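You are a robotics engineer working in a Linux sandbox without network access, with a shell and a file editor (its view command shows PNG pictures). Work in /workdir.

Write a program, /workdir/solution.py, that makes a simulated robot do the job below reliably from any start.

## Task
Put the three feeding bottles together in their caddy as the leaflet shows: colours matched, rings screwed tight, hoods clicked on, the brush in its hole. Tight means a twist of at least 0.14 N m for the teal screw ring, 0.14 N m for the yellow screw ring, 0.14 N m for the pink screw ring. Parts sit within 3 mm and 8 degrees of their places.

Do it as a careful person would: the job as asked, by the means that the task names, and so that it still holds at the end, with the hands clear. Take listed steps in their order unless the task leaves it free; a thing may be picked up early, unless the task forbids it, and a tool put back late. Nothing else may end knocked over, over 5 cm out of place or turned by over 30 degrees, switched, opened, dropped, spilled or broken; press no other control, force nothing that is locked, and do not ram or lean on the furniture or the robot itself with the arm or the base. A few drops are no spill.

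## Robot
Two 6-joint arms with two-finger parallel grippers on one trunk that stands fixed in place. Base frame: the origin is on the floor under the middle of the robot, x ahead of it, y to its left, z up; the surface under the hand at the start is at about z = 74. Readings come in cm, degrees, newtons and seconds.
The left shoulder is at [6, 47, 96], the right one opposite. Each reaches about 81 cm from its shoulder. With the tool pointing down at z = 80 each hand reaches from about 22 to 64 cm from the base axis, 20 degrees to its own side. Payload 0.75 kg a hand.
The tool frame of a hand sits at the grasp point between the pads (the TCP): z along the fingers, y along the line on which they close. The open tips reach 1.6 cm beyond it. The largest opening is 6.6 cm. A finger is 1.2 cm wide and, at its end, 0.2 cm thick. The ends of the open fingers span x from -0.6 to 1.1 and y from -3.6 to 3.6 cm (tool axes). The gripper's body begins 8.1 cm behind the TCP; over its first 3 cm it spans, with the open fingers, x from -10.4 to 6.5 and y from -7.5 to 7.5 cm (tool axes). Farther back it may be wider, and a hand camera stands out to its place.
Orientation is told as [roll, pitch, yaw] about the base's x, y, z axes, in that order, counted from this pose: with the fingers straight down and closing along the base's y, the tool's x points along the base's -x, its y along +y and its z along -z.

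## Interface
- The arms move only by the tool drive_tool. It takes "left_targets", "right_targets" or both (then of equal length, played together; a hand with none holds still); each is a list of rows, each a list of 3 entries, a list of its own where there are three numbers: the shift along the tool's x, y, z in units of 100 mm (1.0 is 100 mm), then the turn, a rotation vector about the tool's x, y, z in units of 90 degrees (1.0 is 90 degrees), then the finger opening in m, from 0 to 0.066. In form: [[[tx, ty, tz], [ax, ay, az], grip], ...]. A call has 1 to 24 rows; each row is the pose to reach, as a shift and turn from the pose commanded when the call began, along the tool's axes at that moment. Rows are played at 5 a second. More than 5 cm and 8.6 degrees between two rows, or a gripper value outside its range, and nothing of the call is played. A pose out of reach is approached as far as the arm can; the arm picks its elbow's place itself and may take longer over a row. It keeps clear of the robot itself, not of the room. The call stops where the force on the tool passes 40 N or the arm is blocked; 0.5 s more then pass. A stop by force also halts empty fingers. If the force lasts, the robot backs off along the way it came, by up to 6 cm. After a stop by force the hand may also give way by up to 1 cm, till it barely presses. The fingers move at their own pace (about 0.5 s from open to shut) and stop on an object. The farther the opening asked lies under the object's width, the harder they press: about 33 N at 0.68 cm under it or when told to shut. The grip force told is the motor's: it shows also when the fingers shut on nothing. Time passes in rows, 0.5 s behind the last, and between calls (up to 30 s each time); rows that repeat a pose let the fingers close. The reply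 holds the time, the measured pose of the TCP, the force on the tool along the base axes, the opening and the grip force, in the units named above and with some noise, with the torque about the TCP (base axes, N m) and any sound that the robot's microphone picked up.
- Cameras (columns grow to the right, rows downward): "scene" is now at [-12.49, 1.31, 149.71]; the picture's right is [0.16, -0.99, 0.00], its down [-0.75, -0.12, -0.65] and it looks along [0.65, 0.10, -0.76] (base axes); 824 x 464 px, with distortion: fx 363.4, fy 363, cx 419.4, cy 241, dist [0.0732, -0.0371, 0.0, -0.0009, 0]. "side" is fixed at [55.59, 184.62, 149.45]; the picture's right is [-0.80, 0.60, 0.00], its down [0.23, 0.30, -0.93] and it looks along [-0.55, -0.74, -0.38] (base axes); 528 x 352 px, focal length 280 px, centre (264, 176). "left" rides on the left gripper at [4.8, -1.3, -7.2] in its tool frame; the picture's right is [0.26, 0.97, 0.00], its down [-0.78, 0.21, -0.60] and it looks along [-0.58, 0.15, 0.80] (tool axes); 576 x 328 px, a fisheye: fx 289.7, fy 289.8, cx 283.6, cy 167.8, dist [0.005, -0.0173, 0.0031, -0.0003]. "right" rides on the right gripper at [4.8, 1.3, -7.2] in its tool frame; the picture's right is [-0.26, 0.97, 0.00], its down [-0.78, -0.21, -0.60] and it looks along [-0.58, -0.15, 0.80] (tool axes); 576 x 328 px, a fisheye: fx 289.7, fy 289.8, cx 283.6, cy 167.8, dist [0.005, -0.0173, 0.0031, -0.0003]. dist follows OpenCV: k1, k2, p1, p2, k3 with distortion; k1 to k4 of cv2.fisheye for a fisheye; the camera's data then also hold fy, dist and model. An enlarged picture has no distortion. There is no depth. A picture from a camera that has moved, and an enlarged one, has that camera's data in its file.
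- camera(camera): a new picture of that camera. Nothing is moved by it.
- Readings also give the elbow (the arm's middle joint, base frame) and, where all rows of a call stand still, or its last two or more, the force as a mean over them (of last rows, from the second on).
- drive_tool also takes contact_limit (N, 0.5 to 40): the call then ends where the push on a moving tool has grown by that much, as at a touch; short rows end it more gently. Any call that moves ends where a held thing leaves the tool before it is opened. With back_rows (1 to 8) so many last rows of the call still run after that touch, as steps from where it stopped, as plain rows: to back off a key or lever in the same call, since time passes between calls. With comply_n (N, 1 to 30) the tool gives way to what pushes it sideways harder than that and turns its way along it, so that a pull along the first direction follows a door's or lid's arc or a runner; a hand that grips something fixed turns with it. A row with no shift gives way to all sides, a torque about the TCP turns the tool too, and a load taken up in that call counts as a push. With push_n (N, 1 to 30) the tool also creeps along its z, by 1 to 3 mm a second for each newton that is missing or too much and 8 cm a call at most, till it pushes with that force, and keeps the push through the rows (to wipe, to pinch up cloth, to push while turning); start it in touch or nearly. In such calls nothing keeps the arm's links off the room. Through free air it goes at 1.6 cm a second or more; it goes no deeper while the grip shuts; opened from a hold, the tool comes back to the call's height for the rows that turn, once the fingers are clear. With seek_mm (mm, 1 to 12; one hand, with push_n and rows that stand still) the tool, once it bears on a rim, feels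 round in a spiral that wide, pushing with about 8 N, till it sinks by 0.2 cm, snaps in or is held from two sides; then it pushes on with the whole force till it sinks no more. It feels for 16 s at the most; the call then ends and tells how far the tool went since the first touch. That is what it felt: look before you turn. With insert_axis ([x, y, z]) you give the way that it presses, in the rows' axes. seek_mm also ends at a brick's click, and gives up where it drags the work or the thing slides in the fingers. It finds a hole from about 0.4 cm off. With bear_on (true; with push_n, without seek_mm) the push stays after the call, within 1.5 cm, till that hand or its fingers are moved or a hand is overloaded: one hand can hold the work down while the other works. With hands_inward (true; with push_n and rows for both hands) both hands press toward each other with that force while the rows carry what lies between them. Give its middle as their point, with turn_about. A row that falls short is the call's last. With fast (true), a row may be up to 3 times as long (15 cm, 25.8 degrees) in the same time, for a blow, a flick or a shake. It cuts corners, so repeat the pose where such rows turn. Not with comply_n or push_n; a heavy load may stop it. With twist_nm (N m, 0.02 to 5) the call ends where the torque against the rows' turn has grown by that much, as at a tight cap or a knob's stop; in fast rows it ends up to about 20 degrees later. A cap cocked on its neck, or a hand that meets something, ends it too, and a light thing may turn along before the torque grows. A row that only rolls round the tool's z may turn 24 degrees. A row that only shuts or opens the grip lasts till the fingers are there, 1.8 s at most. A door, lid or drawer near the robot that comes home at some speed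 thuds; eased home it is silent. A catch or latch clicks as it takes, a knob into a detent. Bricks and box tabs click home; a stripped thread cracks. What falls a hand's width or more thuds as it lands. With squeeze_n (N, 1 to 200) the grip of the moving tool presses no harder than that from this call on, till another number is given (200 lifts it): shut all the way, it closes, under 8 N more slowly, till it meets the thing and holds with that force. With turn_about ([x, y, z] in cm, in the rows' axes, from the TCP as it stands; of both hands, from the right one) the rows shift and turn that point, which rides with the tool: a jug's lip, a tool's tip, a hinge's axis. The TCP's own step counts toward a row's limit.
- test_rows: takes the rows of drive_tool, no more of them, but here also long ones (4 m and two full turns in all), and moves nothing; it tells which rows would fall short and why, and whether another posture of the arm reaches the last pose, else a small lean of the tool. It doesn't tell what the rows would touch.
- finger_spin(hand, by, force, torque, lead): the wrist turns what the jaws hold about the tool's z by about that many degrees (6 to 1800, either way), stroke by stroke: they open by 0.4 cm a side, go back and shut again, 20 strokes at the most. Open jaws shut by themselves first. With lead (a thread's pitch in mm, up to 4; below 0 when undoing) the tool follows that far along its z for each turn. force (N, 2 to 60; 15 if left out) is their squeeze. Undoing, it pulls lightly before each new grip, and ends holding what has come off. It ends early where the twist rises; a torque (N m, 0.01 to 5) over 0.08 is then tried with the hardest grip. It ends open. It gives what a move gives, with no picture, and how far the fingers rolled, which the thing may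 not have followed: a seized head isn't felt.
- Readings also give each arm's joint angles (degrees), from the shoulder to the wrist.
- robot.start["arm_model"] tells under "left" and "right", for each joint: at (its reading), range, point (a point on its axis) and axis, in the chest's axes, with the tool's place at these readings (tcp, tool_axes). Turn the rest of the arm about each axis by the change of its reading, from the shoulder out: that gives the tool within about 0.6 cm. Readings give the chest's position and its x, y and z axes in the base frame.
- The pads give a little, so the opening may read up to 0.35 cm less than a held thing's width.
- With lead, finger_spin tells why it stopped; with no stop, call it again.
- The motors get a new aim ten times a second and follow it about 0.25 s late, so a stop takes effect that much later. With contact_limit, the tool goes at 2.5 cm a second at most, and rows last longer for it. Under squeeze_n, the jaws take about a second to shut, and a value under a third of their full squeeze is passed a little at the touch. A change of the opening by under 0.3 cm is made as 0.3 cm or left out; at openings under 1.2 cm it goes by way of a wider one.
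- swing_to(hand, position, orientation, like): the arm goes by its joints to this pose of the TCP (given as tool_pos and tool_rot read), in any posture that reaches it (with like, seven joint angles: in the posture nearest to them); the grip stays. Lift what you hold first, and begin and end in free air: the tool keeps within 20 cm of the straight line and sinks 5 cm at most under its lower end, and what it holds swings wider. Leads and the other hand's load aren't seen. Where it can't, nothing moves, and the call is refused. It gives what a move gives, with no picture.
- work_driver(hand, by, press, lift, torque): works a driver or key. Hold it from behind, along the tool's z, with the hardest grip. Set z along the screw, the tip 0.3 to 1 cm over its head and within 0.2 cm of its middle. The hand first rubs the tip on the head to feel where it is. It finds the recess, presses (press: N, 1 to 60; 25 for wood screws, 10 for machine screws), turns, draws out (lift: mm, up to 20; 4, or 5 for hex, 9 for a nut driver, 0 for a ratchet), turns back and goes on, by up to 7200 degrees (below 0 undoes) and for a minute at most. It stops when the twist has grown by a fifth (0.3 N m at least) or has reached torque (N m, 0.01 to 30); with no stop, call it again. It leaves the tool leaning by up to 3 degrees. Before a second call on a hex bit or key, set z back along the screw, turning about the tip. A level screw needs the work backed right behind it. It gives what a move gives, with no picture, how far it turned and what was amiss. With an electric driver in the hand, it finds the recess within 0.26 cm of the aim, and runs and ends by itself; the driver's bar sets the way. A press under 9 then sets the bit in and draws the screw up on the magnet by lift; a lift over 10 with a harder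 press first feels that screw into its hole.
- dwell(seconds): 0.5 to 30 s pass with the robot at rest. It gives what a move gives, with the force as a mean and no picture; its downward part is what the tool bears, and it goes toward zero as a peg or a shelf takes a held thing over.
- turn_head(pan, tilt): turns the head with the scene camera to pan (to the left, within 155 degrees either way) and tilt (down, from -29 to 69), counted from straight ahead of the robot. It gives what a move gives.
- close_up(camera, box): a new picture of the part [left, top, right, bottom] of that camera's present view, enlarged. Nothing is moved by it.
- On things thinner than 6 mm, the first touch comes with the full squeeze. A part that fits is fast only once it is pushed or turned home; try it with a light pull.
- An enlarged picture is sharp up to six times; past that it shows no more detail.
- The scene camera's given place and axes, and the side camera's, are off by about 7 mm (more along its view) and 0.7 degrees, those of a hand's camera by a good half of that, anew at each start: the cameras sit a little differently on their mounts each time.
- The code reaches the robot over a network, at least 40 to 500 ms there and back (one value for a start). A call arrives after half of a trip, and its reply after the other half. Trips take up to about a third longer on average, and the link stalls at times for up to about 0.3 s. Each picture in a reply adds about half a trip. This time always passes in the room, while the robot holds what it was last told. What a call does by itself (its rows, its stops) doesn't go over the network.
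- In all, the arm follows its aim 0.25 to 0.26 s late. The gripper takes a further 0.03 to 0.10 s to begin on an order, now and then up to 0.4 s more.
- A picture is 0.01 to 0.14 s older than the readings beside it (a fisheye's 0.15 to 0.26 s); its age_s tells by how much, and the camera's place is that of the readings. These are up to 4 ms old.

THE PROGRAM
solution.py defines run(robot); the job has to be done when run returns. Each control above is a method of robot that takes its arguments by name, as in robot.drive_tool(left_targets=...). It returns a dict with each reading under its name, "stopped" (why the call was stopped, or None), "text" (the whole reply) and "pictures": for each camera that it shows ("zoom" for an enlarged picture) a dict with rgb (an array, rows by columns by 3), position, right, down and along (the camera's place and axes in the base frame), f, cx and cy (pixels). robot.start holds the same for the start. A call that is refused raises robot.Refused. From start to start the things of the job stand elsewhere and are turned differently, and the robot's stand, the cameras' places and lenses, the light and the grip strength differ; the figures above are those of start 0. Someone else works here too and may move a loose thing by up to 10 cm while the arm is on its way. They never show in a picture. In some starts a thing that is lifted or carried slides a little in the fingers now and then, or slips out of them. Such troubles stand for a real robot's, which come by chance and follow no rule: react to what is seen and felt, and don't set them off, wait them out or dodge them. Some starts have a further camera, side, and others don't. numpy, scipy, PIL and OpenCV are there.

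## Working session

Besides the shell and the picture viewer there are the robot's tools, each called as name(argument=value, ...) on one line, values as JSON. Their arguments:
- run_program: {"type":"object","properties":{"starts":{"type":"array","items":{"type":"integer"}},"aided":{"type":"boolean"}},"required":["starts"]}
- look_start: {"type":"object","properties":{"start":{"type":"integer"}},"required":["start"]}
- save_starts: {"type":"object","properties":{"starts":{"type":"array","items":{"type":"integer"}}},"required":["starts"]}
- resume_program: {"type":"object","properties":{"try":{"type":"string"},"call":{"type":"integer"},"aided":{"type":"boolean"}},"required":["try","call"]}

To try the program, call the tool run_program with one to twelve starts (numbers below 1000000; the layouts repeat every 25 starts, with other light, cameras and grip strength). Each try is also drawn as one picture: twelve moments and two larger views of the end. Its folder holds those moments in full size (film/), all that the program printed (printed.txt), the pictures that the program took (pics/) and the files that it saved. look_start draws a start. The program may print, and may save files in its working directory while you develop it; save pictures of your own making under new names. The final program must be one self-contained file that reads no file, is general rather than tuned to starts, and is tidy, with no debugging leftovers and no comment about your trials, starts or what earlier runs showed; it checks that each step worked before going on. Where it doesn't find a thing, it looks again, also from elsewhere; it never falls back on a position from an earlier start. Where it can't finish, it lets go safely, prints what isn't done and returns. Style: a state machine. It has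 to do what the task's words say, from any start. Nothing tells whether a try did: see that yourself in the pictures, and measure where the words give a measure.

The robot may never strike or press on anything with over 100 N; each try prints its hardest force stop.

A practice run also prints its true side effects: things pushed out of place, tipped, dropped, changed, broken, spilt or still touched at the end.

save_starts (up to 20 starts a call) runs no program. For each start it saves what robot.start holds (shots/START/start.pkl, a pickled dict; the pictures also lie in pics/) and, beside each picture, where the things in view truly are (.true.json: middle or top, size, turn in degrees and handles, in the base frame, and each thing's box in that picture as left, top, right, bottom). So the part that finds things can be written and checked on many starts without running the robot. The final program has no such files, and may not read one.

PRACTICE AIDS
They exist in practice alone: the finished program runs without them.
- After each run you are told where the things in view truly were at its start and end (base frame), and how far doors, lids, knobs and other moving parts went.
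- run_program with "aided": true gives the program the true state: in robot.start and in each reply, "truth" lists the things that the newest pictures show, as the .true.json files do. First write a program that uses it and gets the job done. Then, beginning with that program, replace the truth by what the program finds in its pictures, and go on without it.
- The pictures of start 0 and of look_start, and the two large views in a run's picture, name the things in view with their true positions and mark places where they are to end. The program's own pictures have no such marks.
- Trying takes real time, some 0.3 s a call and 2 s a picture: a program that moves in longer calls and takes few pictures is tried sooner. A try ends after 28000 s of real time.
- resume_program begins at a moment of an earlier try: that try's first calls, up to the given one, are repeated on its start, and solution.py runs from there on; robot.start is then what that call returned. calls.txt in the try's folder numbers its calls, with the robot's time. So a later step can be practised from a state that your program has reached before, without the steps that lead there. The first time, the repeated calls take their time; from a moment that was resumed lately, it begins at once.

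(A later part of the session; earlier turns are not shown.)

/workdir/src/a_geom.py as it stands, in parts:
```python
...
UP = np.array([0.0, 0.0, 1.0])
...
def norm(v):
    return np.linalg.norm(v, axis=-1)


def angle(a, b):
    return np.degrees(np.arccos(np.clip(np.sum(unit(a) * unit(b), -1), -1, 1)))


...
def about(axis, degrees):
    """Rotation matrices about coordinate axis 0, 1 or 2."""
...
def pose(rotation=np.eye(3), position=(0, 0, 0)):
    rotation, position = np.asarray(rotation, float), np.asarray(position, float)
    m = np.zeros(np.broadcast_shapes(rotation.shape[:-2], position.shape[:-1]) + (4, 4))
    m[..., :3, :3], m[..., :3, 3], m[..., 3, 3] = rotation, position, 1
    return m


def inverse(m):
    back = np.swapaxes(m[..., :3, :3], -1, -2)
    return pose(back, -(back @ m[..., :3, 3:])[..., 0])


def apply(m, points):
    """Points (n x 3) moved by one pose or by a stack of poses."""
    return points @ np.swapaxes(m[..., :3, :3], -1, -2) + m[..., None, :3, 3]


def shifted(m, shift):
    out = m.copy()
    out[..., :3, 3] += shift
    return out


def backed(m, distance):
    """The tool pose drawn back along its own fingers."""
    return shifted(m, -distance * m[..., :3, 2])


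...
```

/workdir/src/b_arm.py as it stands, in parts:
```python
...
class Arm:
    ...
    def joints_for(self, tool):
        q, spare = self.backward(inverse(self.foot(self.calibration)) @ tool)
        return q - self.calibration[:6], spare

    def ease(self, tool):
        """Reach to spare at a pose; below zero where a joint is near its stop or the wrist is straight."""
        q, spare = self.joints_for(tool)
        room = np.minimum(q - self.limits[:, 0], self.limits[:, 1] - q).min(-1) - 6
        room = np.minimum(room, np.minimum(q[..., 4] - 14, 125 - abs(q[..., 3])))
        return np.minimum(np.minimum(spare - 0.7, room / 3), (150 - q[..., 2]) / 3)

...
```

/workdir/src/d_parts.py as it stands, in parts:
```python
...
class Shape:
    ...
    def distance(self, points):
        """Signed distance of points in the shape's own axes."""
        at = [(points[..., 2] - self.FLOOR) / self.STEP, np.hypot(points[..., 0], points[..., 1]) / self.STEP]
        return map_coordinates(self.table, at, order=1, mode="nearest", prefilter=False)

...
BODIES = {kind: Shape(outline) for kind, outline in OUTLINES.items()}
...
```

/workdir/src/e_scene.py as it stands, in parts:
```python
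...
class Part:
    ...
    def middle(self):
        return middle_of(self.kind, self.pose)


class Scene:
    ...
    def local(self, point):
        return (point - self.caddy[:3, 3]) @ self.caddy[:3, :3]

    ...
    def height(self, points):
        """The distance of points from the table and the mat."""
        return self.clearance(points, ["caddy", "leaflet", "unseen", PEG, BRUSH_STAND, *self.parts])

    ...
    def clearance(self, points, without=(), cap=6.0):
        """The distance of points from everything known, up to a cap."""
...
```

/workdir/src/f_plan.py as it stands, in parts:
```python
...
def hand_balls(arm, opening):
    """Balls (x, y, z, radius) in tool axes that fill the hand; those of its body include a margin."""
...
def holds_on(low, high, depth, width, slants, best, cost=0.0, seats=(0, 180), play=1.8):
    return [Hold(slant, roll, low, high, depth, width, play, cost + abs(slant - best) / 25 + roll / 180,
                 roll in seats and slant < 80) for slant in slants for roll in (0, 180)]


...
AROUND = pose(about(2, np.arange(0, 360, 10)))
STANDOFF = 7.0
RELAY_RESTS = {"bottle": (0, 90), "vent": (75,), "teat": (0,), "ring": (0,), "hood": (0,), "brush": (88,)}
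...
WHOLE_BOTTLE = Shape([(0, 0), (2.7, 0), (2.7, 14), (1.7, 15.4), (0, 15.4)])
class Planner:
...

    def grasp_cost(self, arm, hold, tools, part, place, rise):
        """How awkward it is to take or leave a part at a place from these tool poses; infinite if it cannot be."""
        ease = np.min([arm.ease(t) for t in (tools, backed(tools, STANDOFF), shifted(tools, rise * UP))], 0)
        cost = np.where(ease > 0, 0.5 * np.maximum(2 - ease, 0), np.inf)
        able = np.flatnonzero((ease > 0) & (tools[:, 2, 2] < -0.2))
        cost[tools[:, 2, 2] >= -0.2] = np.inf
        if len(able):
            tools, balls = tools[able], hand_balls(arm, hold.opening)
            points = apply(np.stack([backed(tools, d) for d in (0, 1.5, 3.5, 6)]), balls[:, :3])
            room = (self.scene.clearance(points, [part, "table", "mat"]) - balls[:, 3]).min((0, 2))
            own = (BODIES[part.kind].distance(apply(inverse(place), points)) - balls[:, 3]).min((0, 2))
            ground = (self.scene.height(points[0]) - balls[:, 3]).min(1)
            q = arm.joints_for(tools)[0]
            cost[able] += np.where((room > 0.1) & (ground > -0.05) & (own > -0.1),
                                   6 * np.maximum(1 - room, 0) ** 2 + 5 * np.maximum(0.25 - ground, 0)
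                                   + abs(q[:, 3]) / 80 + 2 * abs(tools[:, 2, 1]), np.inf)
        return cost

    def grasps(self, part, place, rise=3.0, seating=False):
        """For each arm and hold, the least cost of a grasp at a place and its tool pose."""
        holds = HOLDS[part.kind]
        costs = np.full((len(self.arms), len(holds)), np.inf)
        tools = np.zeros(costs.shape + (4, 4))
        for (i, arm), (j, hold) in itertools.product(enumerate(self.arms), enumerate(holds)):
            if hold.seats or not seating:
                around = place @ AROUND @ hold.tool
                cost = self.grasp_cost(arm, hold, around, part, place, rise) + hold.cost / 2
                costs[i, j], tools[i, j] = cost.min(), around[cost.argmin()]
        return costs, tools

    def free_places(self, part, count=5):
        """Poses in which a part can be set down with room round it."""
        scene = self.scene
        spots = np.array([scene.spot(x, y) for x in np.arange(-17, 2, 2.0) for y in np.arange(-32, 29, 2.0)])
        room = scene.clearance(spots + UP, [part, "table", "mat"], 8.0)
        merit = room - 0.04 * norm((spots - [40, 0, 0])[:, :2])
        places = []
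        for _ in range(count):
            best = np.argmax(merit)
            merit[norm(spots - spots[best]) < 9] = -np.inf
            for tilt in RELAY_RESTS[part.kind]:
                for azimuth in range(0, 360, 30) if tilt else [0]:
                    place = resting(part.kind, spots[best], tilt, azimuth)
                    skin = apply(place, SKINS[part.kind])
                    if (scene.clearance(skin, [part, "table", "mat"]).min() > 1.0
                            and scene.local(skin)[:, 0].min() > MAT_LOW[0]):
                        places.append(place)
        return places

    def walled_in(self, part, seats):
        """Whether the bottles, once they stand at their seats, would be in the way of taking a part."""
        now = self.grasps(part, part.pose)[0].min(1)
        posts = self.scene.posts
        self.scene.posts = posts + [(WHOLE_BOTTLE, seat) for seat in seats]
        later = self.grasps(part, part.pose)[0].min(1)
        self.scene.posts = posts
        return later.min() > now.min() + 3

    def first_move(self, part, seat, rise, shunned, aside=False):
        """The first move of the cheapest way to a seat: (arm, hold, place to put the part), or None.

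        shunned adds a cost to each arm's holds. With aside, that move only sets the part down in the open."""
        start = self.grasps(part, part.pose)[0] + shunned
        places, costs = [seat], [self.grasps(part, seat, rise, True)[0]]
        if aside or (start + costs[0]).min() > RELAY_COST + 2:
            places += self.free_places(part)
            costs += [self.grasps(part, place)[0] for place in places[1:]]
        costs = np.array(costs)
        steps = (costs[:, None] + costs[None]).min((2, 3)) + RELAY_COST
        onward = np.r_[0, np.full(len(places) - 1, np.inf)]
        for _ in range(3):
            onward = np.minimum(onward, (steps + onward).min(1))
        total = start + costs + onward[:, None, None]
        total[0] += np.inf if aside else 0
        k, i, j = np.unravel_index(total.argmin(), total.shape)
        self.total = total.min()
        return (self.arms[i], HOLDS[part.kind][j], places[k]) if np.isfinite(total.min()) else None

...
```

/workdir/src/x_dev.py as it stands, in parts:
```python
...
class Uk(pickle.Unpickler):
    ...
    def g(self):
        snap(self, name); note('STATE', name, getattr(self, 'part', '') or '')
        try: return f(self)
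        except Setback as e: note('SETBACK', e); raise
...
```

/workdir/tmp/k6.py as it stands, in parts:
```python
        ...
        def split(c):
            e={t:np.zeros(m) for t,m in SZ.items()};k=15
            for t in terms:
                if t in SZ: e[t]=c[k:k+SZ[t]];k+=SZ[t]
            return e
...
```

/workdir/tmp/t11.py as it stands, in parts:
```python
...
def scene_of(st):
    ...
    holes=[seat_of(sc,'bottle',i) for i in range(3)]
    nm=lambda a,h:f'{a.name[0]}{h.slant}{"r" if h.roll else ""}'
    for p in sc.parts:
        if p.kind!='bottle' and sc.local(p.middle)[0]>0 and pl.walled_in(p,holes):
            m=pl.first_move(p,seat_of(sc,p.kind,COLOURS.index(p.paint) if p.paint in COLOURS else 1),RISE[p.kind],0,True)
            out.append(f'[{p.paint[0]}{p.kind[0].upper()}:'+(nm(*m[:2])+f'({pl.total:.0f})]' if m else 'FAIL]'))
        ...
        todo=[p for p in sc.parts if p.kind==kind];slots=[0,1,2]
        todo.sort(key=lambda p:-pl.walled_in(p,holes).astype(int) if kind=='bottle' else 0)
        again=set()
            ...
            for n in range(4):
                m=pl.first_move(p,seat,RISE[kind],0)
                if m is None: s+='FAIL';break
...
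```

```bash
cd /workdir/tmp; cat > t12.py <<'E'
from t11 import *
def ease2(self,tool):
    q,spare=self.joints_for(tool)
    room=np.minimum(q-self.limits[:,0],self.limits[:,1]-q).min(-1)-3
    room=np.minimum(room,np.minimum(q[...,4]-7,125-abs(q[...,3])))
    return np.minimum(spare-0.3,room/3)
AR=pose(about(2,np.arange(0,360,4)))
F={'vent':holds_on(6.62,7.5,.6,2.1,range(0,70,5),30,play=1)+holds_on(6.35,6.35,.5,4,range(20,160,5),30,play=.9)+holds_on(5.9,5.9,.5,3.3,range(80,101,5),30,play=.9)+sum([holds_on(h,h,.4,.8,range(50,160,5),30,play=1) for h in (1.5,2.5,3.5,4.2)],[]),
'ring':holds_on(.9,2,.5,5.16,range(20,70,5),30,play=.9)+holds_on(1.5,1.5,.5,5.16,range(20,70,5),30,play=.9)+holds_on(2.4,2.4,.4,4.4,range(20,70,5),30,play=.9)}
for a in sys.argv[1:]:
    st,kind,i=a.split(',');sc,arms=scene_of(int(st));p=sorted([p for p in sc.parts if p.kind==kind],key=lambda p:-p.middle[0])[int(i)]
    print(a,p,sc.local(p.middle),p.pose[:3,2],[norm((p.middle-x.shoulder)[:2]).round(1) for x in arms]);rows=[]
    for arm in arms:
        for h in F[kind]:
            T=p.pose@AR@h.tool;e=np.min([ease2(arm,t) for t in (T,backed(T,4))],0)
            for t,ee in zip(T[(e>0)&(T[:,2,2]<-.2)],e[(e>0)&(T[:,2,2]<-.2)]):
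                B=hand_balls(arm,h.opening);pts=apply(np.stack([backed(t,d) for d in (0,1.5,3.5,6)]),B[:,:3])
                r=(sc.clearance(pts,[p,'table','mat'])-B[:,3]).min(0);o=(BODIES[kind].distance(apply(inverse(p.pose),pts))-B[:,3]).min(0);g=sc.height(pts[0])-B[:,3]
                q,sp=arm.joints_for(t)
                rows.append((min(r.min()-.1,o.min()+.1,g.min()+.05),arm.name,h.slant,h.roll,round(h.width,1),round(h.height,1),int(angle(t[:3,2],-UP)),q[2:5].round(),sp.round(1),'room',r.min().round(2),B[r.argmin()].round(1),'own',o.min().round(2),'gr',g.min().round(2)))
    for r in sorted(rows,key=lambda r:-r[0])[:2]: print('   ',*r[1:])
print(arm.upper,arm.fore,arm.hand,arm.bend)
E
export OMP_NUM_THREADS=1 OPENBLAS_NUM_THREADS=1;  python3 t12.py 0,vent,0 2,vent,0 10,vent,0 11,vent,0 18,vent,0 20,vent,0 22,vent,0 3,ring,0 15,ring,0
```

```text
0,vent,0 purple vent [11.1   7.17 -2.29] [ 0.89 -0.44  0.11] [np.float64(65.3), np.float64(77.5)]
    left 110 0 0.8 4.2 31 [56. 23. 39.] 4.7 room 1.16 [ 5.1 -1.3 -7.5  2.3] own 0.35 gr 0.41
    left 110 0 0.8 4.2 29 [56. 16. 39.] 4.6 room 1.18 [ 5.1 -1.3 -7.5  2.3] own 0.35 gr 0.38
2,vent,0 purple vent [ 7.83 -2.   -1.71] [-0.03  0.97  0.24] [np.float64(79.7), np.float64(66.5)]
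    right 110 0 0.8 3.5 34 [40. 34. 56.] 1.9 room 0.54 [ 1.4  2.3 -3.6  1. ] own 0.51 gr 0.42
    right 105 0 0.8 4.2 30 [43. 26. 52.] 2.3 room 0.46 [ 1.2  2.  -1.9  0.8] own 0.26 gr 0.55
10,vent,0 purple vent [ 8.34 -2.9  -1.69] [ 0.6  -0.76  0.24] [np.float64(74.2), np.float64(72.1)]
    right 75 0 4 6.4 43 [45. 15. 28.] 2.6 room -0.26 [ 1.4 -3.9 -3.6  1. ] own 0.49 gr -0.29
    right 70 180 4 6.4 42 [42. 25. 32.] 2.2 room -0.39 [-1.6  3.9 -3.6  1. ] own 0.48 gr -0.26
11,vent,0 purple vent [ 9.45 12.8  -1.71] [-0.35 -0.9   0.25] [np.float64(69.9), np.float64(87.8)]
    left 75 0 0.8 4.2 33 [ 40. -12.  42.] 1.9 room 0.05 [ 5.1 -1.3 -7.5  2.3] own -0.23 gr 0.43
    left 70 180 0.8 2.5 41 [ 51. -31.  31.] 3.7 room -0.1 [ 1.4  2.3 -3.6  1. ] own 0.51 gr -0.07
18,vent,0 purple vent [ 8.7 13.5 -1.9] [ 0.95 -0.22  0.21] [np.float64(70.0), np.float64(76.8)]
    left 115 0 0.8 4.2 37 [ 41. -20.  39.] 2.1 room 0.43 [ 0.6  2.5 -6.3  1.8] own 0.39 gr 0.43
    left 115 0 0.8 3.5 37 [ 45. -22.  37.] 2.7 room 0.26 [ 0.6  2.5 -6.3  1.8] own 0.51 gr 0.28
20,vent,0 purple vent [ 9.2 -3.9 -1.7] [-0.17  0.96  0.24] [np.float64(75.0), np.float64(72.3)]
    right 105 0 0.8 2.5 42 [44. 24. 29.] 2.5 room -0.12 [ 1.3  6.3 -9.2  2. ] own 0.51 gr -0.14
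    right 95 0 0.8 2.5 40 [43. -3. 30.] 2.3 room -0.15 [-0.1  2.3 -3.6  1. ] own 0.53 gr -0.13
22,vent,0 purple vent [ 8.1 -2.4 -1.7] [-0.07 -0.97  0.24] [np.float64(76.5), np.float64(69.3)]
    right 50 180 2.1 7.5 28 [38. 20. 55.] 1.7 room 0.23 [ 1.2  2.6 -1.9  0.8] own 0.09 gr 1.07
    right 40 180 2.1 7.5 36 [41. 35. 54.] 2.0 room 0.17 [ 1.2  2.6 -1.9  0.8] own 0.1 gr 1.13
3,ring,0 teal ring [  9.99 -16.98  -1.61] [-0.03  0.06  1.  ] [np.float64(84.8), np.float64(72.1)]
    right 40 0 4.4 2.4 39 [39. -9. 35.] 1.8 room 1.0 [ 1.2  3.7 -1.9  0.8] own 0.09 gr 1.54
    right 40 0 4.4 2.4 39 [39. -3. 34.] 1.8 room 0.91 [ 1.2  3.7 -1.9  0.8] own 0.09 gr 1.54
15,ring,0 teal ring [ 9.2 -7.2 -1.7] [0. 0. 1.] [np.float64(77.2), np.float64(70.3)]
    right 35 0 5.2 1.7 34 [ 40. -12.  40.] 1.9 room 0.36 [ 1.2  4.1 -1.9  0.8] own 0.47 gr 0.87
    right 35 180 4.4 2.4 35 [ 39. -19.  44.] 1.7 room 0.6 [ -9.7   0.  -11.4   3.4] own 0.1 gr 1.63
30.581868811437932 30.001643288326726 19.971852693228037 11.21752467265382
```

```bash
cd /workdir/tmp; export OMP_NUM_THREADS=1 OPENBLAS_NUM_THREADS=1; sed -i 's/.min(-1)-3$/.min(-1)-0.7/; s/q\[2:5\]/q[1:5]/' t12.py; python3 t12.py 10,vent,0 11,vent,0 20,vent,0 22,vent,0 3,ring,0 15,ring,0 | cut -c1-150
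```

```text
10,vent,0 purple vent [ 8.34 -2.9  -1.69] [ 0.6  -0.76  0.24] [np.float64(74.2), np.float64(72.1)]
    right 70 0 4 6.4 42 [67. 41. 25. 33.] 2.0 room -0.1 [ 0.6 -4.1 -6.3  1.8] own 0.48 gr -0.26
    right 75 0 4 6.4 39 [68. 38. 10. 36.] 1.6 room -0.16 [ 1.4 -3.9 -3.6  1. ] own 0.49 gr -0.17
11,vent,0 purple vent [ 9.45 12.8  -1.71] [-0.35 -0.9   0.25] [np.float64(69.9), np.float64(87.8)]
    left 70 180 0.8 4.2 33 [ 68.  36. -19.  46.] 1.4 room 0.12 [ 1.4  2.3 -3.6  1. ] own -0.11 gr 0.42
    left 80 0 0.8 4.2 30 [69. 34. -1. 47.] 1.2 room 0.02 [ 5.1 -1.3 -7.5  2.3] own -0.17 gr 0.44
20,vent,0 purple vent [ 9.2 -3.9 -1.7] [-0.17  0.96  0.24] [np.float64(75.0), np.float64(72.3)]
    right 100 0 0.8 3.5 39 [69. 38. 10. 34.] 1.6 room 0.2 [-0.1  2.3 -3.6  1. ] own 0.52 gr 0.13
    right 105 0 0.8 4.2 42 [69. 40. 20. 32.] 1.8 room 0.2 [-0.1  2.3 -3.6  1. ] own 0.26 gr 0.27
22,vent,0 purple vent [ 8.1 -2.4 -1.7] [-0.07 -0.97  0.24] [np.float64(76.5), np.float64(69.3)]
    right 40 180 2.1 7.5 36 [69. 34. 34. 60.] 1.2 room 0.34 [ 1.2  2.6 -1.9  0.8] own 0.1 gr 1.24
    right 45 180 2.1 7.5 31 [67. 36. 28. 57.] 1.4 room 0.29 [ 1.2  2.6 -1.9  0.8] own 0.09 gr 1.15
3,ring,0 teal ring [  9.99 -16.98  -1.61] [-0.03  0.06  1.  ] [np.float64(84.8), np.float64(72.1)]
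    right 40 180 4.4 2.4 40 [ 68.  37. -24.  38.] 1.5 room 0.59 [-1.6 -4.1 -3.6  1. ] own 0.09 gr 1.49
    right 40 180 4.4 2.4 38 [68. 38. 13. 37.] 1.6 room 0.4 [-1.2 -3.7 -1.9  0.8] own 0.09 gr 1.51
15,ring,0 teal ring [ 9.2 -7.2 -1.7] [0. 0. 1.] [np.float64(77.2), np.float64(70.3)]
    right 35 0 5.2 1.7 35 [ 69.  35. -19.  45.] 1.3 room 0.57 [ 5.1  1.3 -7.5  2.3] own 0.47 gr 0.87
    right 35 0 5.2 1.7 34 [ 67.  38. -16.  42.] 1.6 room 0.53 [ 1.2  4.1 -1.9  0.8] own 0.47 gr 0.87
30.581868811437932 30.001643288326726 19.971852693228037 11.21752467265382
```

```bash
cd /workdir; python3 - <<'E'
p='src/b_arm.py';s=open(p).read()
s=s.replace('''        room = np.minimum(q - self.limits[:, 0], self.limits[:, 1] - q).min(-1) - 6
        room = np.minimum(room, np.minimum(q[..., 4] - 14, 125 - abs(q[..., 3])))
        return np.minimum(np.minimum(spare - 0.7, room / 3), (150 - q[..., 2]) / 3)''','''        room = (np.minimum(q - self.limits[:, 0], self.limits[:, 1] - q) - [5, 1, 24, 50, 5, 6]).min(-1)
        return np.minimum(spare - 0.6, np.minimum(room, q[..., 4] - 12) / 3)''')
open(p,'w').write(s)
p='src/f_plan.py';s=open(p).read()
old=s[s.index('STEEP ='):s.index('STANDOFF = 7.0')]
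new='''def tight_holds(heights, width, slants, depth=0.5):
    return [hold for height in heights
            for hold in holds_on(height, height, depth, width, range(*slants, 5), 90, 3.0, (), 1.0)]


STEEP = (0, 15, 25, 35, 45, 55, 65)
HOLDS = {
    "bottle": (holds_on(4.9, 8.0, 1.5, 5.4, (25, 35, 45, 55, 65, 75, 90, 105, 120, 135), 40, seats=[0])
               + holds_on(2.5, 5.0, 1.2, 5.4, (45, 60, 75, 90, 105, 120, 130, 140), 90, 0.5, ())),
    "vent": (holds_on(6.62, 7.5, 0.7, 2.1, STEEP, 30)
             + holds_on(6.35, 6.35, 0.7, 4.0, (30, 45, 60, 75, 90, 105, 120, 135), 75, 1.0, (), 1.4)
             + holds_on(3.6, 3.6, 0.5, 0.8, (70, 80, 90, 100, 110, 120, 135), 90, 1.5, (), 1.3)),
    "teat": (holds_on(0.45, 1.4, 0.9, 2.96, STEEP, 25)
             + holds_on(2.6, 3.9, 0.6, 1.15, (50, 70, 90, 110), 60, 2.5)),
    "ring": holds_on(0.35, 2.0, 0.9, 5.16, STEEP + (115, 135, 150), 25),
    "hood": holds_on(0.6, 3.0, 1.0, 5.1, STEEP + (115, 135, 150), 25),
    "brush": holds_on(4.0, 6.0, 1.2, 1.2, (35, 45, 55, 65, 75, 90, 110, 130), 45),
}
# Shallower holds for getting a part out of a tight corner.
TIGHT_HOLDS = {
    "bottle": tight_holds((2.0, 4.0, 7.0), 5.4, (30, 150), 0.8),
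    "vent": (tight_holds([7.3], 2.1, (20, 70)) + tight_holds([6.35], 4.0, (20, 150))
             + tight_holds((2.5, 3.5, 4.2), 0.8, (55, 145), 0.4)),
    "teat": tight_holds([1.2], 2.96, (0, 70)) + tight_holds([3.3], 1.15, (15, 130)),
    "ring": tight_holds([1.55], 5.16, (0, 180)) + tight_holds([2.55], 4.4, (20, 60), 0.4),
    "hood": tight_holds((1.6, 2.2), 5.1, (0, 180), 0.6),
    "brush": tight_holds((3.0, 5.0), 1.2, (40, 140)),
}
'''
s=s.replace(old,new)
old=s[s.index('    def grasp_cost'):s.index('    def free_places')]
new='''    def grasp_cost(self, arm, hold, tools, part, place, rise):
        """How awkward it is to take or leave a part at a place from these tool poses; infinite if it cannot be."""
        cost = np.full(len(tools), np.inf)
        able = np.flatnonzero((tools[:, 2, 2] < -0.2) & (arm.ease(tools) > 0))
        if len(able):
            tools, balls = tools[able], hand_balls(arm, hold.opening)
            ease = arm.ease(np.stack([tools, backed(tools, STANDOFF), shifted(tools, rise * UP)])).min(0)
            points = apply(np.stack([backed(tools, d) for d in (0, 1.5, 3.5, 6)]), balls[:, :3])
            room = (self.scene.clearance(points, [part, "table", "mat"]) - balls[:, 3]).min((0, 2))
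            own = (BODIES[part.kind].distance(apply(inverse(place), points)) - balls[:, 3]).min((0, 2))
            ground = (self.scene.height(points[0]) - balls[:, 3]).min(1)
            awkward = (6 * np.maximum(1 - room, 0) ** 2 + 8 * np.maximum(0.25 - ground, 0)
                       + 20 * np.maximum(0.08 - own, 0) + np.maximum(1 - ease, 0)
                       + abs(arm.joints_for(tools)[0][:, 3]) / 80 + 2 * abs(tools[:, 2, 1]))
            cost[able] = np.where((ease > 0) & (np.min([room, ground, own], 0) > -0.3), awkward, np.inf)
        return cost

    def grasps(self, part, place, holds, rise=3.0, step=10):
        """For each arm and hold, the least cost of a grasp at a place and its tool pose."""
        costs = np.zeros((len(self.arms), len(holds)))
        tools = np.zeros(costs.shape + (4, 4))
        around = place @ pose(about(2, np.arange(0, 360, step)))
        for (i, arm), (j, hold) in itertools.product(enumerate(self.arms), enumerate(holds)):
            cost = self.grasp_cost(arm, hold, around @ hold.tool, part, place, rise) + hold.cost / 2
            costs[i, j], tools[i, j] = cost.min(), around[cost.argmin()] @ hold.tool
        return costs, tools

    def openings(self, part):
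        """The holds that come into question for a part as it lies, and their costs for each arm."""
        holds = HOLDS[part.kind]
        costs = self.grasps(part, part.pose, holds, step=5)[0]
        if costs.min() > 5:
            tight = self.grasps(part, part.pose, TIGHT_HOLDS[part.kind], step=5)[0]
            best = np.argsort(tight.min(0))[:10]
            holds, costs = holds + [TIGHT_HOLDS[part.kind][k] for k in best], np.c_[costs, tight[:, best]]
        return holds, costs

'''
s=s.replace(old,new)
s=s.replace('''        now = self.grasps(part, part.pose)[0].min(1)
        posts = self.scene.posts
        self.scene.posts = posts + [(WHOLE_BOTTLE, seat) for seat in seats]
        later = self.grasps(part, part.pose)[0].min(1)
        self.scene.posts = posts
        return later.min() > now.min() + 3''','''        posts, now = self.scene.posts, self.openings(part)[1].min()
        self.scene.posts = posts + [(WHOLE_BOTTLE, seat) for seat in seats]
        later = self.openings(part)[1].min()
        self.scene.posts = posts
        return later > now + 2''')
s=s.replace('''        start = self.grasps(part, part.pose)[0] + shunned
        places, costs = [seat], [self.grasps(part, seat, rise, True)[0]]
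''','''        holds, start = self.openings(part)
        start += [[shunned.count((arm, hold)) * 3 for hold in holds] for arm in self.arms]
        places = [seat]
        costs = [self.grasps(part, seat, holds, rise)[0] + [0 if hold.seats else np.inf for hold in holds]]
''')
s=s.replace("self.grasps(part, place)[0] for","self.grasps(part, place, holds)[0] for").replace("HOLDS[part.kind][j], places[k]","holds[j], places[k]")
s=s.replace("shunned adds a cost to each arm's holds.","shunned lists the arms and holds that have failed.")
open(p,'w').write(s)
p='tmp/t11.py';s=open(p).read()
s=s.replace("RISE[p.kind],0,True","RISE[p.kind],[],True").replace("RISE[kind],0)","RISE[kind],[])").replace("pl.walled_in(p,holes).astype(int)","int(pl.walled_in(p,holes))").replace('''{"r" if h.roll else ""}''','''{"r" if h.roll else ""}{"*" if h.cost>=3 and not h.seats else ""}''')
open(p,'w').write(s)
E
cd tmp;export OMP_NUM_THREADS=1 OPENBLAS_NUM_THREADS=1; python3 t11.py $(seq 0 12) > o1 & python3 t11.py $(seq 13 24) >o2; wait; cat o1 o2 | sed -E 's/ [a-z][A-Z]:[lr][0-9]+r?\([0-3]\)//g'
```

```text
0 [48.  2.] 16s pB:l45(4) pV:l25(4) pV:l105*(15)>l35 tR:r45(6)
1 [58.  7.] 13s [pV:l65r(11)] pB:l55(5) tT:l35(4) tR:r15(7)>l25 tH:r25(6)>l25
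2 [54. -8.] 19s [pV:r100(13)] yB:l120(17)>l55>r35 pV:r65r(6)
3 [58.  6.] 7s pB:l55(5) tR:r40*(12)>l25 yR:r25(7)>l25 tH:r25(6)>l25
4 [53.  7.] 13s yB:l115*(13)>l45 pV:l65(5) pV:l65(5) tR:r25(6)>l25 tH:r25(6)>l25
5 [54. -3.] 12s yB:l120(11)>r65 pV:l65(4)
6 [54.  2.] 28s [pV:l65r(10)] pB:l35(7)>r35 pV:l35(4) pV:l90(11)>r35 tR:r25(8)>l25 tH:r25(7)>l25
7 [53.  2.] 12s pB:l45(8)>r35 pV:l65(5) tR:r25(6)>l25
8 [53.  2.] 17s yB:l115r*(13)>r45 pB:l35(7)>r35 pV:l55(4) tR:r25(6)>l25
9 [53.  2.] 10s [tR:r35*(12)] pB:l45(8)>r25 pV:l55(4)
10 [54.  1.] 20s [pV:r75*(25)] pB:l35(7)>r35 tR:r65(8)
11 [59.  2.] 17s [pV:l75*(19)] pB:l35(7)>r35 pV:l55(4) tR:r35(7)>l25 yR:r55(4) tH:r25(6)>l25
12 [54.  2.] 13s [pV:l35r(10)] pV:l55(4) tR:r25(6)>l25 tH:r55(4)
13 [58. -8.] 26s [pH:r25(6)] yB:l35(7)>r35 pB:l35(7)>r35 pV:l65(5) pV:l110*(22)>l35r>r35 tT:l35r(4)
14 [54. 12.] 9s yB:l120(10)>l55 pV:l65(4) pV:l45(4) tR:r25(6)>l25 tH:r25(6)>l25 yH:r25(6)>l25
15 [54.  2.] 5s [tR:r35*(13)] pV:l35(5)
16 [54.  2.] 20s yB:l120(11)>l55 pV:l65r(8) tR:r25(6)>l25
17 [54.  7.] 7s pV:l55(4) tR:r15(7)>l25 tH:r25(6)>l25
18 [54. -8.] 31s [pV:l110(15)] yB:l35(8)>r45 pV:l65(6) pV:l55(4) pV:l45(10)>r35
19 [54. 12.] 8s tR:r35(7)>l25 yR:r25(6)>l25 pR:r45(6) tH:r25(6)>l25 yH:r25(6)>l25
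20 [54.  2.] 21s [pV:r100*(19)] yB:l120(10)>l45 pV:l65(6) tR:r35(7)>l25 tH:r55r(4)
21 [54.  7.] 17s pV:l90(10)>l35 tR:r25(10)>l25 yR:r45(5) tH:r25(6)>l25
22 [54. -3.] 20s [pV:r45r(17)] yB:l120(12)>r65 pB:l35(7)>r25 tT:l55(6)
23 [58. 12.] 12s pV:l65(4) pV:l90(12)>l35 tR:r35(7)>l25 yR:r25(6)>l25 tH:r25(6)>l25
24 [54.  2.] 14s pB:l35(7)>r35 pV:l45r(5) tR:r25(6)>l25 yR:r15(9)>l25 tH:r55(5)
```

```bash
cd /workdir && wc -l src/*.py && cat src/a_geom.py src/b_arm.py
```

```text
  124 src/a_geom.py
  195 src/b_arm.py
  316 src/c_view.py
  189 src/d_parts.py
  257 src/e_scene.py
  199 src/f_plan.py
  135 src/g_job.py
   23 src/x_base.py
   70 src/x_dev.py
   72 src/x_gather.py
 1580 total
import functools
import itertools
import math

import cv2
import numpy as np
from scipy.ndimage import map_coordinates
from scipy.spatial.transform import Rotation

# Lengths are in cm and angles in degrees. A pose is a 4 x 4 matrix in the base frame.
UP = np.array([0.0, 0.0, 1.0])
TOOL_DOWN = np.diag([-1.0, 1.0, -1.0])
HANDS = ("left", "right")


# ---------------------------------------------------------------- geometry

def unit(v):
    v = np.asarray(v, float)
    return v / np.maximum(np.linalg.norm(v, axis=-1, keepdims=True), 1e-12)


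def norm(v):
    return np.linalg.norm(v, axis=-1)


def angle(a, b):
    return np.degrees(np.arccos(np.clip(np.sum(unit(a) * unit(b), -1), -1, 1)))


def turn(vector):
    """Rotation matrix of a rotation vector."""
    return Rotation.from_rotvec(vector, degrees=True).as_matrix()


def turn_of(matrix):
    return Rotation.from_matrix(matrix).as_rotvec(degrees=True)


def about(axis, degrees):
    """Rotation matrices about coordinate axis 0, 1 or 2."""
    a = np.radians(degrees)
    i, j = (axis + 1) % 3, (axis + 2) % 3
    m = np.zeros(np.shape(a) + (3, 3))
    m[..., axis, axis] = 1
    m[..., i, i] = m[..., j, j] = np.cos(a)
    m[..., j, i] = np.sin(a)
    m[..., i, j] = -np.sin(a)
    return m


def aligning(a, b):
    """The least rotation that takes direction a to direction b."""
    axis = np.cross(a, b)
    if norm(axis) < 1e-9:
        axis = frame_on(a)[:, 0]
    return turn(unit(axis) * angle(a, b))


def frame_on(z):
    """Some rotation matrix whose third column is z."""
    z = unit(z)
    x = unit(np.cross([0, 1, 0] if abs(z[1]) < 0.9 else [1, 0, 0], z))
    return np.c_[x, np.cross(z, x), z]


def pose(rotation=np.eye(3), position=(0, 0, 0)):
    rotation, position = np.asarray(rotation, float), np.asarray(position, float)
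    m = np.zeros(np.broadcast_shapes(rotation.shape[:-2], position.shape[:-1]) + (4, 4))
    m[..., :3, :3], m[..., :3, 3], m[..., 3, 3] = rotation, position, 1
    return m


def inverse(m):
    back = np.swapaxes(m[..., :3, :3], -1, -2)
    return pose(back, -(back @ m[..., :3, 3:])[..., 0])


def apply(m, points):
    """Points (n x 3) moved by one pose or by a stack of poses."""
    return points @ np.swapaxes(m[..., :3, :3], -1, -2) + m[..., None, :3, 3]


def shifted(m, shift):
    out = m.copy()
    out[..., :3, 3] += shift
    return out


def backed(m, distance):
    """The tool pose drawn back along its own fingers."""
    return shifted(m, -distance * m[..., :3, 2])


def nudged(m, step):
    """The pose shifted by step[:3] and turned about its origin by step[3:]."""
    return pose(turn(step[3:]) @ m[:3, :3], m[:3, 3] + step[:3])


def between(a, b, shares):
    shares = np.asarray(shares, float)[:, None]
    spin = turn_of(b[:3, :3] @ a[:3, :3].T)
    return pose(turn(shares * spin) @ a[:3, :3], a[:3, 3] + shares * (b[:3, 3] - a[:3, 3]))


def gap_between(a, b):
    """Distance and angle between two poses."""
    return norm(a[:3, 3] - b[:3, 3]), norm(turn_of(a[:3, :3].T @ b[:3, :3]))


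def pointing(azimuth, tilt, roll=0.0):
    """Tool axes with the fingers tilted from straight down toward an azimuth."""
    return about(2, azimuth) @ about(1, -np.asarray(tilt)) @ TOOL_DOWN @ about(2, roll)


def gauss_newton(residuals, x, rounds, step=1e-3):
    """Least squares by numeric derivatives; gives the solution and its information matrix."""
    x = np.array(x, float)
    for _ in range(rounds):
        r = residuals(x)
        jac = np.array([residuals(x + step * e) - r for e in np.eye(len(x))]).T / step
        info = jac.T @ jac
        x -= np.linalg.solve(info + 1e-9 * np.eye(len(x)), jac.T @ r)
    return x, info


# ---------------------------------------------------------------- the arms

JOINTS = [0, 1, 3, 4, 5, 6]
FULL_OPENING = 6.6
# Calibration of an arm: joint offsets, shift and tilt of its foot, shift and turn of its camera.
CALIBRATION_SPREAD = np.array([1, 1, 1, 2.5, 2.5, 3] + [0.2] * 3 + [0.35] * 2 + [0.35] * 3 + [0.35] * 3)


class Setback(Exception):
    """A step did not work; the state machine decides how to go on."""


class Arm:
    """One arm: its kinematics, its calibration and its moves, all in true poses."""

    def __init__(self, robot, name):
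        self.robot, self.name = robot, name
        model = robot.start["arm_model"][name]
        point = np.array(model["point"])
        at = np.array(model["at"])[JOINTS]
        chest = np.round(robot.start["chest position"], 1)
        self.side = np.sign(point[1, 1])
        self.mirror = np.array([-self.side, 1, 1, -self.side, 1, -self.side])
        self.limits = np.array(model["range"])[JOINTS]
        self.shoulder = point[1] + chest
        self.upper = norm(point[3] - point[1])
        self.fore = norm(point[5] - point[3])
        self.hand = norm(model["tcp"] - point[5])
        out, _, up = (point[3] - point[1]) @ about(2, at[0] * self.mirror[0])
        self.bend = math.degrees(math.atan2(out, up)) - at[1]
        tool = self.forward(at)
        self.mount = inverse(tool) @ picture_pose(robot.start["pictures"][name])
        self.calibration = np.zeros(len(CALIBRATION_SPREAD))
        self.white = np.ones(3)
        self.opening = FULL_OPENING
        self.lead = np.zeros(6)
        self.aim = None
        self.note(robot.start)

    # -- kinematics of the readings

    def links(self, q):
        """Elbow, wrist and tool axes for joint angles."""
        a = np.asarray(q, float) * self.mirror
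        waist = about(2, a[..., 0])
        elbow = self.shoulder + self.upper * (waist @ about(1, a[..., 1] + self.bend))[..., 2]
        forearm = waist @ about(1, a[..., 1] + a[..., 2])
        axes = forearm @ about(2, a[..., 3]) @ about(1, a[..., 4]) @ about(2, a[..., 5])
        return elbow, elbow + self.fore * forearm[..., 2], axes

    def forward(self, q):
        _, wrist, axes = self.links(q)
        return pose(axes, wrist + self.hand * axes[..., 2])

    def backward(self, tool):
        """Joint angles with the elbow up, and the reach that the wrist has to spare."""
        w = tool[..., :3, 3] - self.hand * tool[..., :3, 2] - self.shoulder
        far = norm(w)
        inner = np.arccos(np.clip((self.upper ** 2 + far ** 2 - self.fore ** 2)
                                  / (2 * self.upper * far), -1, 1))
        outer = np.arccos(np.clip((far ** 2 - self.upper ** 2 - self.fore ** 2)
                                  / (2 * self.upper * self.fore), -1, 1))
        waist = np.degrees(np.arctan2(w[..., 1], w[..., 0]))
        lean = np.degrees(np.arctan2(norm(w[..., :2]), w[..., 2]) - inner) - self.bend
        elbow = np.degrees(outer) + self.bend
        m = np.swapaxes(about(2, waist) @ about(1, lean + elbow), -1, -2) @ tool[..., :3, :3]
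        wrist = np.degrees([np.arctan2(m[..., 1, 2], m[..., 0, 2]),
                            np.arccos(np.clip(m[..., 2, 2], -1, 1)),
                            np.arctan2(m[..., 2, 1], -m[..., 2, 0])])
        return np.stack([waist, lean, elbow, *wrist], -1) * self.mirror, self.upper + self.fore - far

    # -- kinematics of the true poses

    def tool_at(self, q, calibration=None):
        c = self.calibration if calibration is None else calibration
        return self.foot(c) @ self.forward(q + c[:6])

    def foot(self, c):
        tilt = about(0, c[9]) @ about(1, c[10])
        return pose(tilt, self.shoulder + c[6:9] - tilt @ self.shoulder)

    def camera_mount(self, calibration=None):
        c = self.calibration if calibration is None else calibration
        return nudged(self.mount, c[11:])

    def joints_for(self, tool):
        q, spare = self.backward(inverse(self.foot(self.calibration)) @ tool)
        return q - self.calibration[:6], spare

    def ease(self, tool):
        """Reach to spare at a pose; below zero where a joint is near its stop or the wrist is straight."""
        q, spare = self.joints_for(tool)
        room = (np.minimum(q - self.limits[:, 0], self.limits[:, 1] - q) - [5, 1, 24, 50, 5, 6]).min(-1)
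        return np.minimum(spare - 0.6, np.minimum(room, q[..., 4] - 12) / 3)

    @property
    def tool(self):
        return self.tool_at(self.q)

    # -- readings

    def note(self, reply):
        """Take in a reply; the finer position reading sharpens the rounded joint angles."""
        q = np.array(reply[self.name + "_joint angles"], float)[JOINTS]
        places = self.forward(q + np.r_[np.zeros((1, 6)), 0.01 * np.eye(6)])[:, :3, 3]
        slope = (places[1:] - places[0]).T / 0.01
        miss = reply[self.name + "_tool_pos"] - places[0]
        self.q = q + slope.T @ np.linalg.solve(slope @ slope.T + 0.02 * np.eye(3), miss)
        self.gap = reply[self.name + "_finger_gap"]
        self.reply = reply

    # -- moves

    def slack(self, q):
        """How far each joint sags behind its aim, and half the width of its friction band."""
        elbow, wrist, axes = self.links(q)
        load = (0.075 * norm((elbow - self.shoulder)[:2]) + 0.125 * norm((wrist - self.shoulder)[:2])
                + 0.7 * norm(axes[:2, 2]))
        return (np.array([0, 0.16 * load - 0.05, 0.55, 0, 0.05, 0]),
                np.array([0.15, 0.105 * load, 0.3, 0.15, 0.15, 0.18]))

    def send(self, aims, opening=None, **options):
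        """Drive through joint aims; gives the reason if the robot stopped on the way."""
        self.opening = self.opening if opening is None else opening
        for first in range(0, len(aims), 24):
            chunk = np.asarray(aims[first:first + 24])
            steps = inverse(self.forward(self.aim)) @ self.forward(chunk)
            rows = [[(s[:3, 3] / 10).tolist(), (turn_of(s[:3, :3]) / 90).tolist(), self.opening / 100]
                    for s in steps]
            reply = self.robot.drive_tool(**{self.name + "_targets": rows}, **options)
            self.note(reply)
            self.aim = chunk[-1]
            if reply["stopped"]:
                self.aim, self.lead = self.q - self.slack(self.q)[0], np.zeros(6)
                return reply["stopped"]
        return None

    def follow(self, path, opening=None, **options):
        """Drive along joint angles, leading each joint by its sag and friction."""
        aims, last = [], self.q
        for q in path:
            sag, band = self.slack(q)
            moving = abs(q - last) > 0.03
            self.lead = np.where(moving, np.sign(q - last), self.lead)
            last = np.where(moving, q, last)
            aims.append(q - sag + self.lead * band)
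        return self.send(aims, opening, **options)

    def joint_path(self, start, goal, pace=1.0):
        """Joint angles from start to goal, spaced as rows, with a gentle start and end."""
        tools = self.forward(np.linspace(start, goal, 9))
        length, spin = np.max([gap_between(a, b) for a, b in zip(tools, tools[1:])], 0) * 8
        count = int(max(length / 3.0, spin / 5.5) / pace) + 1
        shares = np.r_[0.4, np.arange(1, count + 1) - 0.1, count + 0.45, count + 0.7] / (count + 0.7)
        return start + shares[:, None] * (goal - start)

    def line(self, goal, pace=1.0, start=None):
        """Joint angles along a straight line of the tool, pace cm a row."""
        start = self.tool if start is None else start
        length, spin = gap_between(start, goal)
        count = int(max(length / pace, spin / min(4 * pace, 5))) + 1
        return self.joints_for(between(start, goal, np.arange(1, count + 1) / count))[0]

    def settle(self, goal, within=0.07, tries=6, height=0.15):
        """Correct until the tool stands at the goal; gives the distance that remains sideways."""
        for attempt in range(tries + 1):
            tool = self.tool
            miss = goal[:3, 3] - tool[:3, 3]
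            skew = gap_between(tool, goal)[1]
            if attempt == tries or (norm(miss[:2]) < within and abs(miss[2]) < height and skew < 1.0):
                return norm(miss[:2])
            want = self.joints_for(goal if skew > 0.7 else pose(tool[:3, :3], goal[:3, 3]))[0]
            sag, band = self.slack(want)
            way, lead = np.sign(want - self.q), self.aim + sag - self.q
            moving = abs(want - self.q) > np.array([0.025, 0.05, 0.05, 0.1, 0.1, 0.1])
            self.lead = np.where(moving, way, self.lead)
            aim = want - sag + way * np.clip(way * lead, 0.9 * band, 2.0 * band + 0.3)
            self.send([np.where(moving, aim, self.aim)])

    def swing(self, goal):
        """Go to a pose by the robot's own joint move, which also tells the aim afresh."""
        q = self.joints_for(goal)[0]
        aim = q - self.slack(q)[0]
        tool = self.forward(aim)
        angles = Rotation.from_matrix(tool[:3, :3] @ TOOL_DOWN).as_euler("xyz", degrees=True)
        self.note(self.robot.swing_to(hand=self.name, position=tool[:3, 3].tolist(),
                                      orientation=angles.tolist(), like=np.insert(aim, 2, 0).tolist()))
        self.aim, self.lead = aim, np.zeros(6)

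    def grip(self, opening, **options):
        """Set the fingers and wait for them."""
        self.send([self.aim] * 4, opening, **options)
        return self.gap
```

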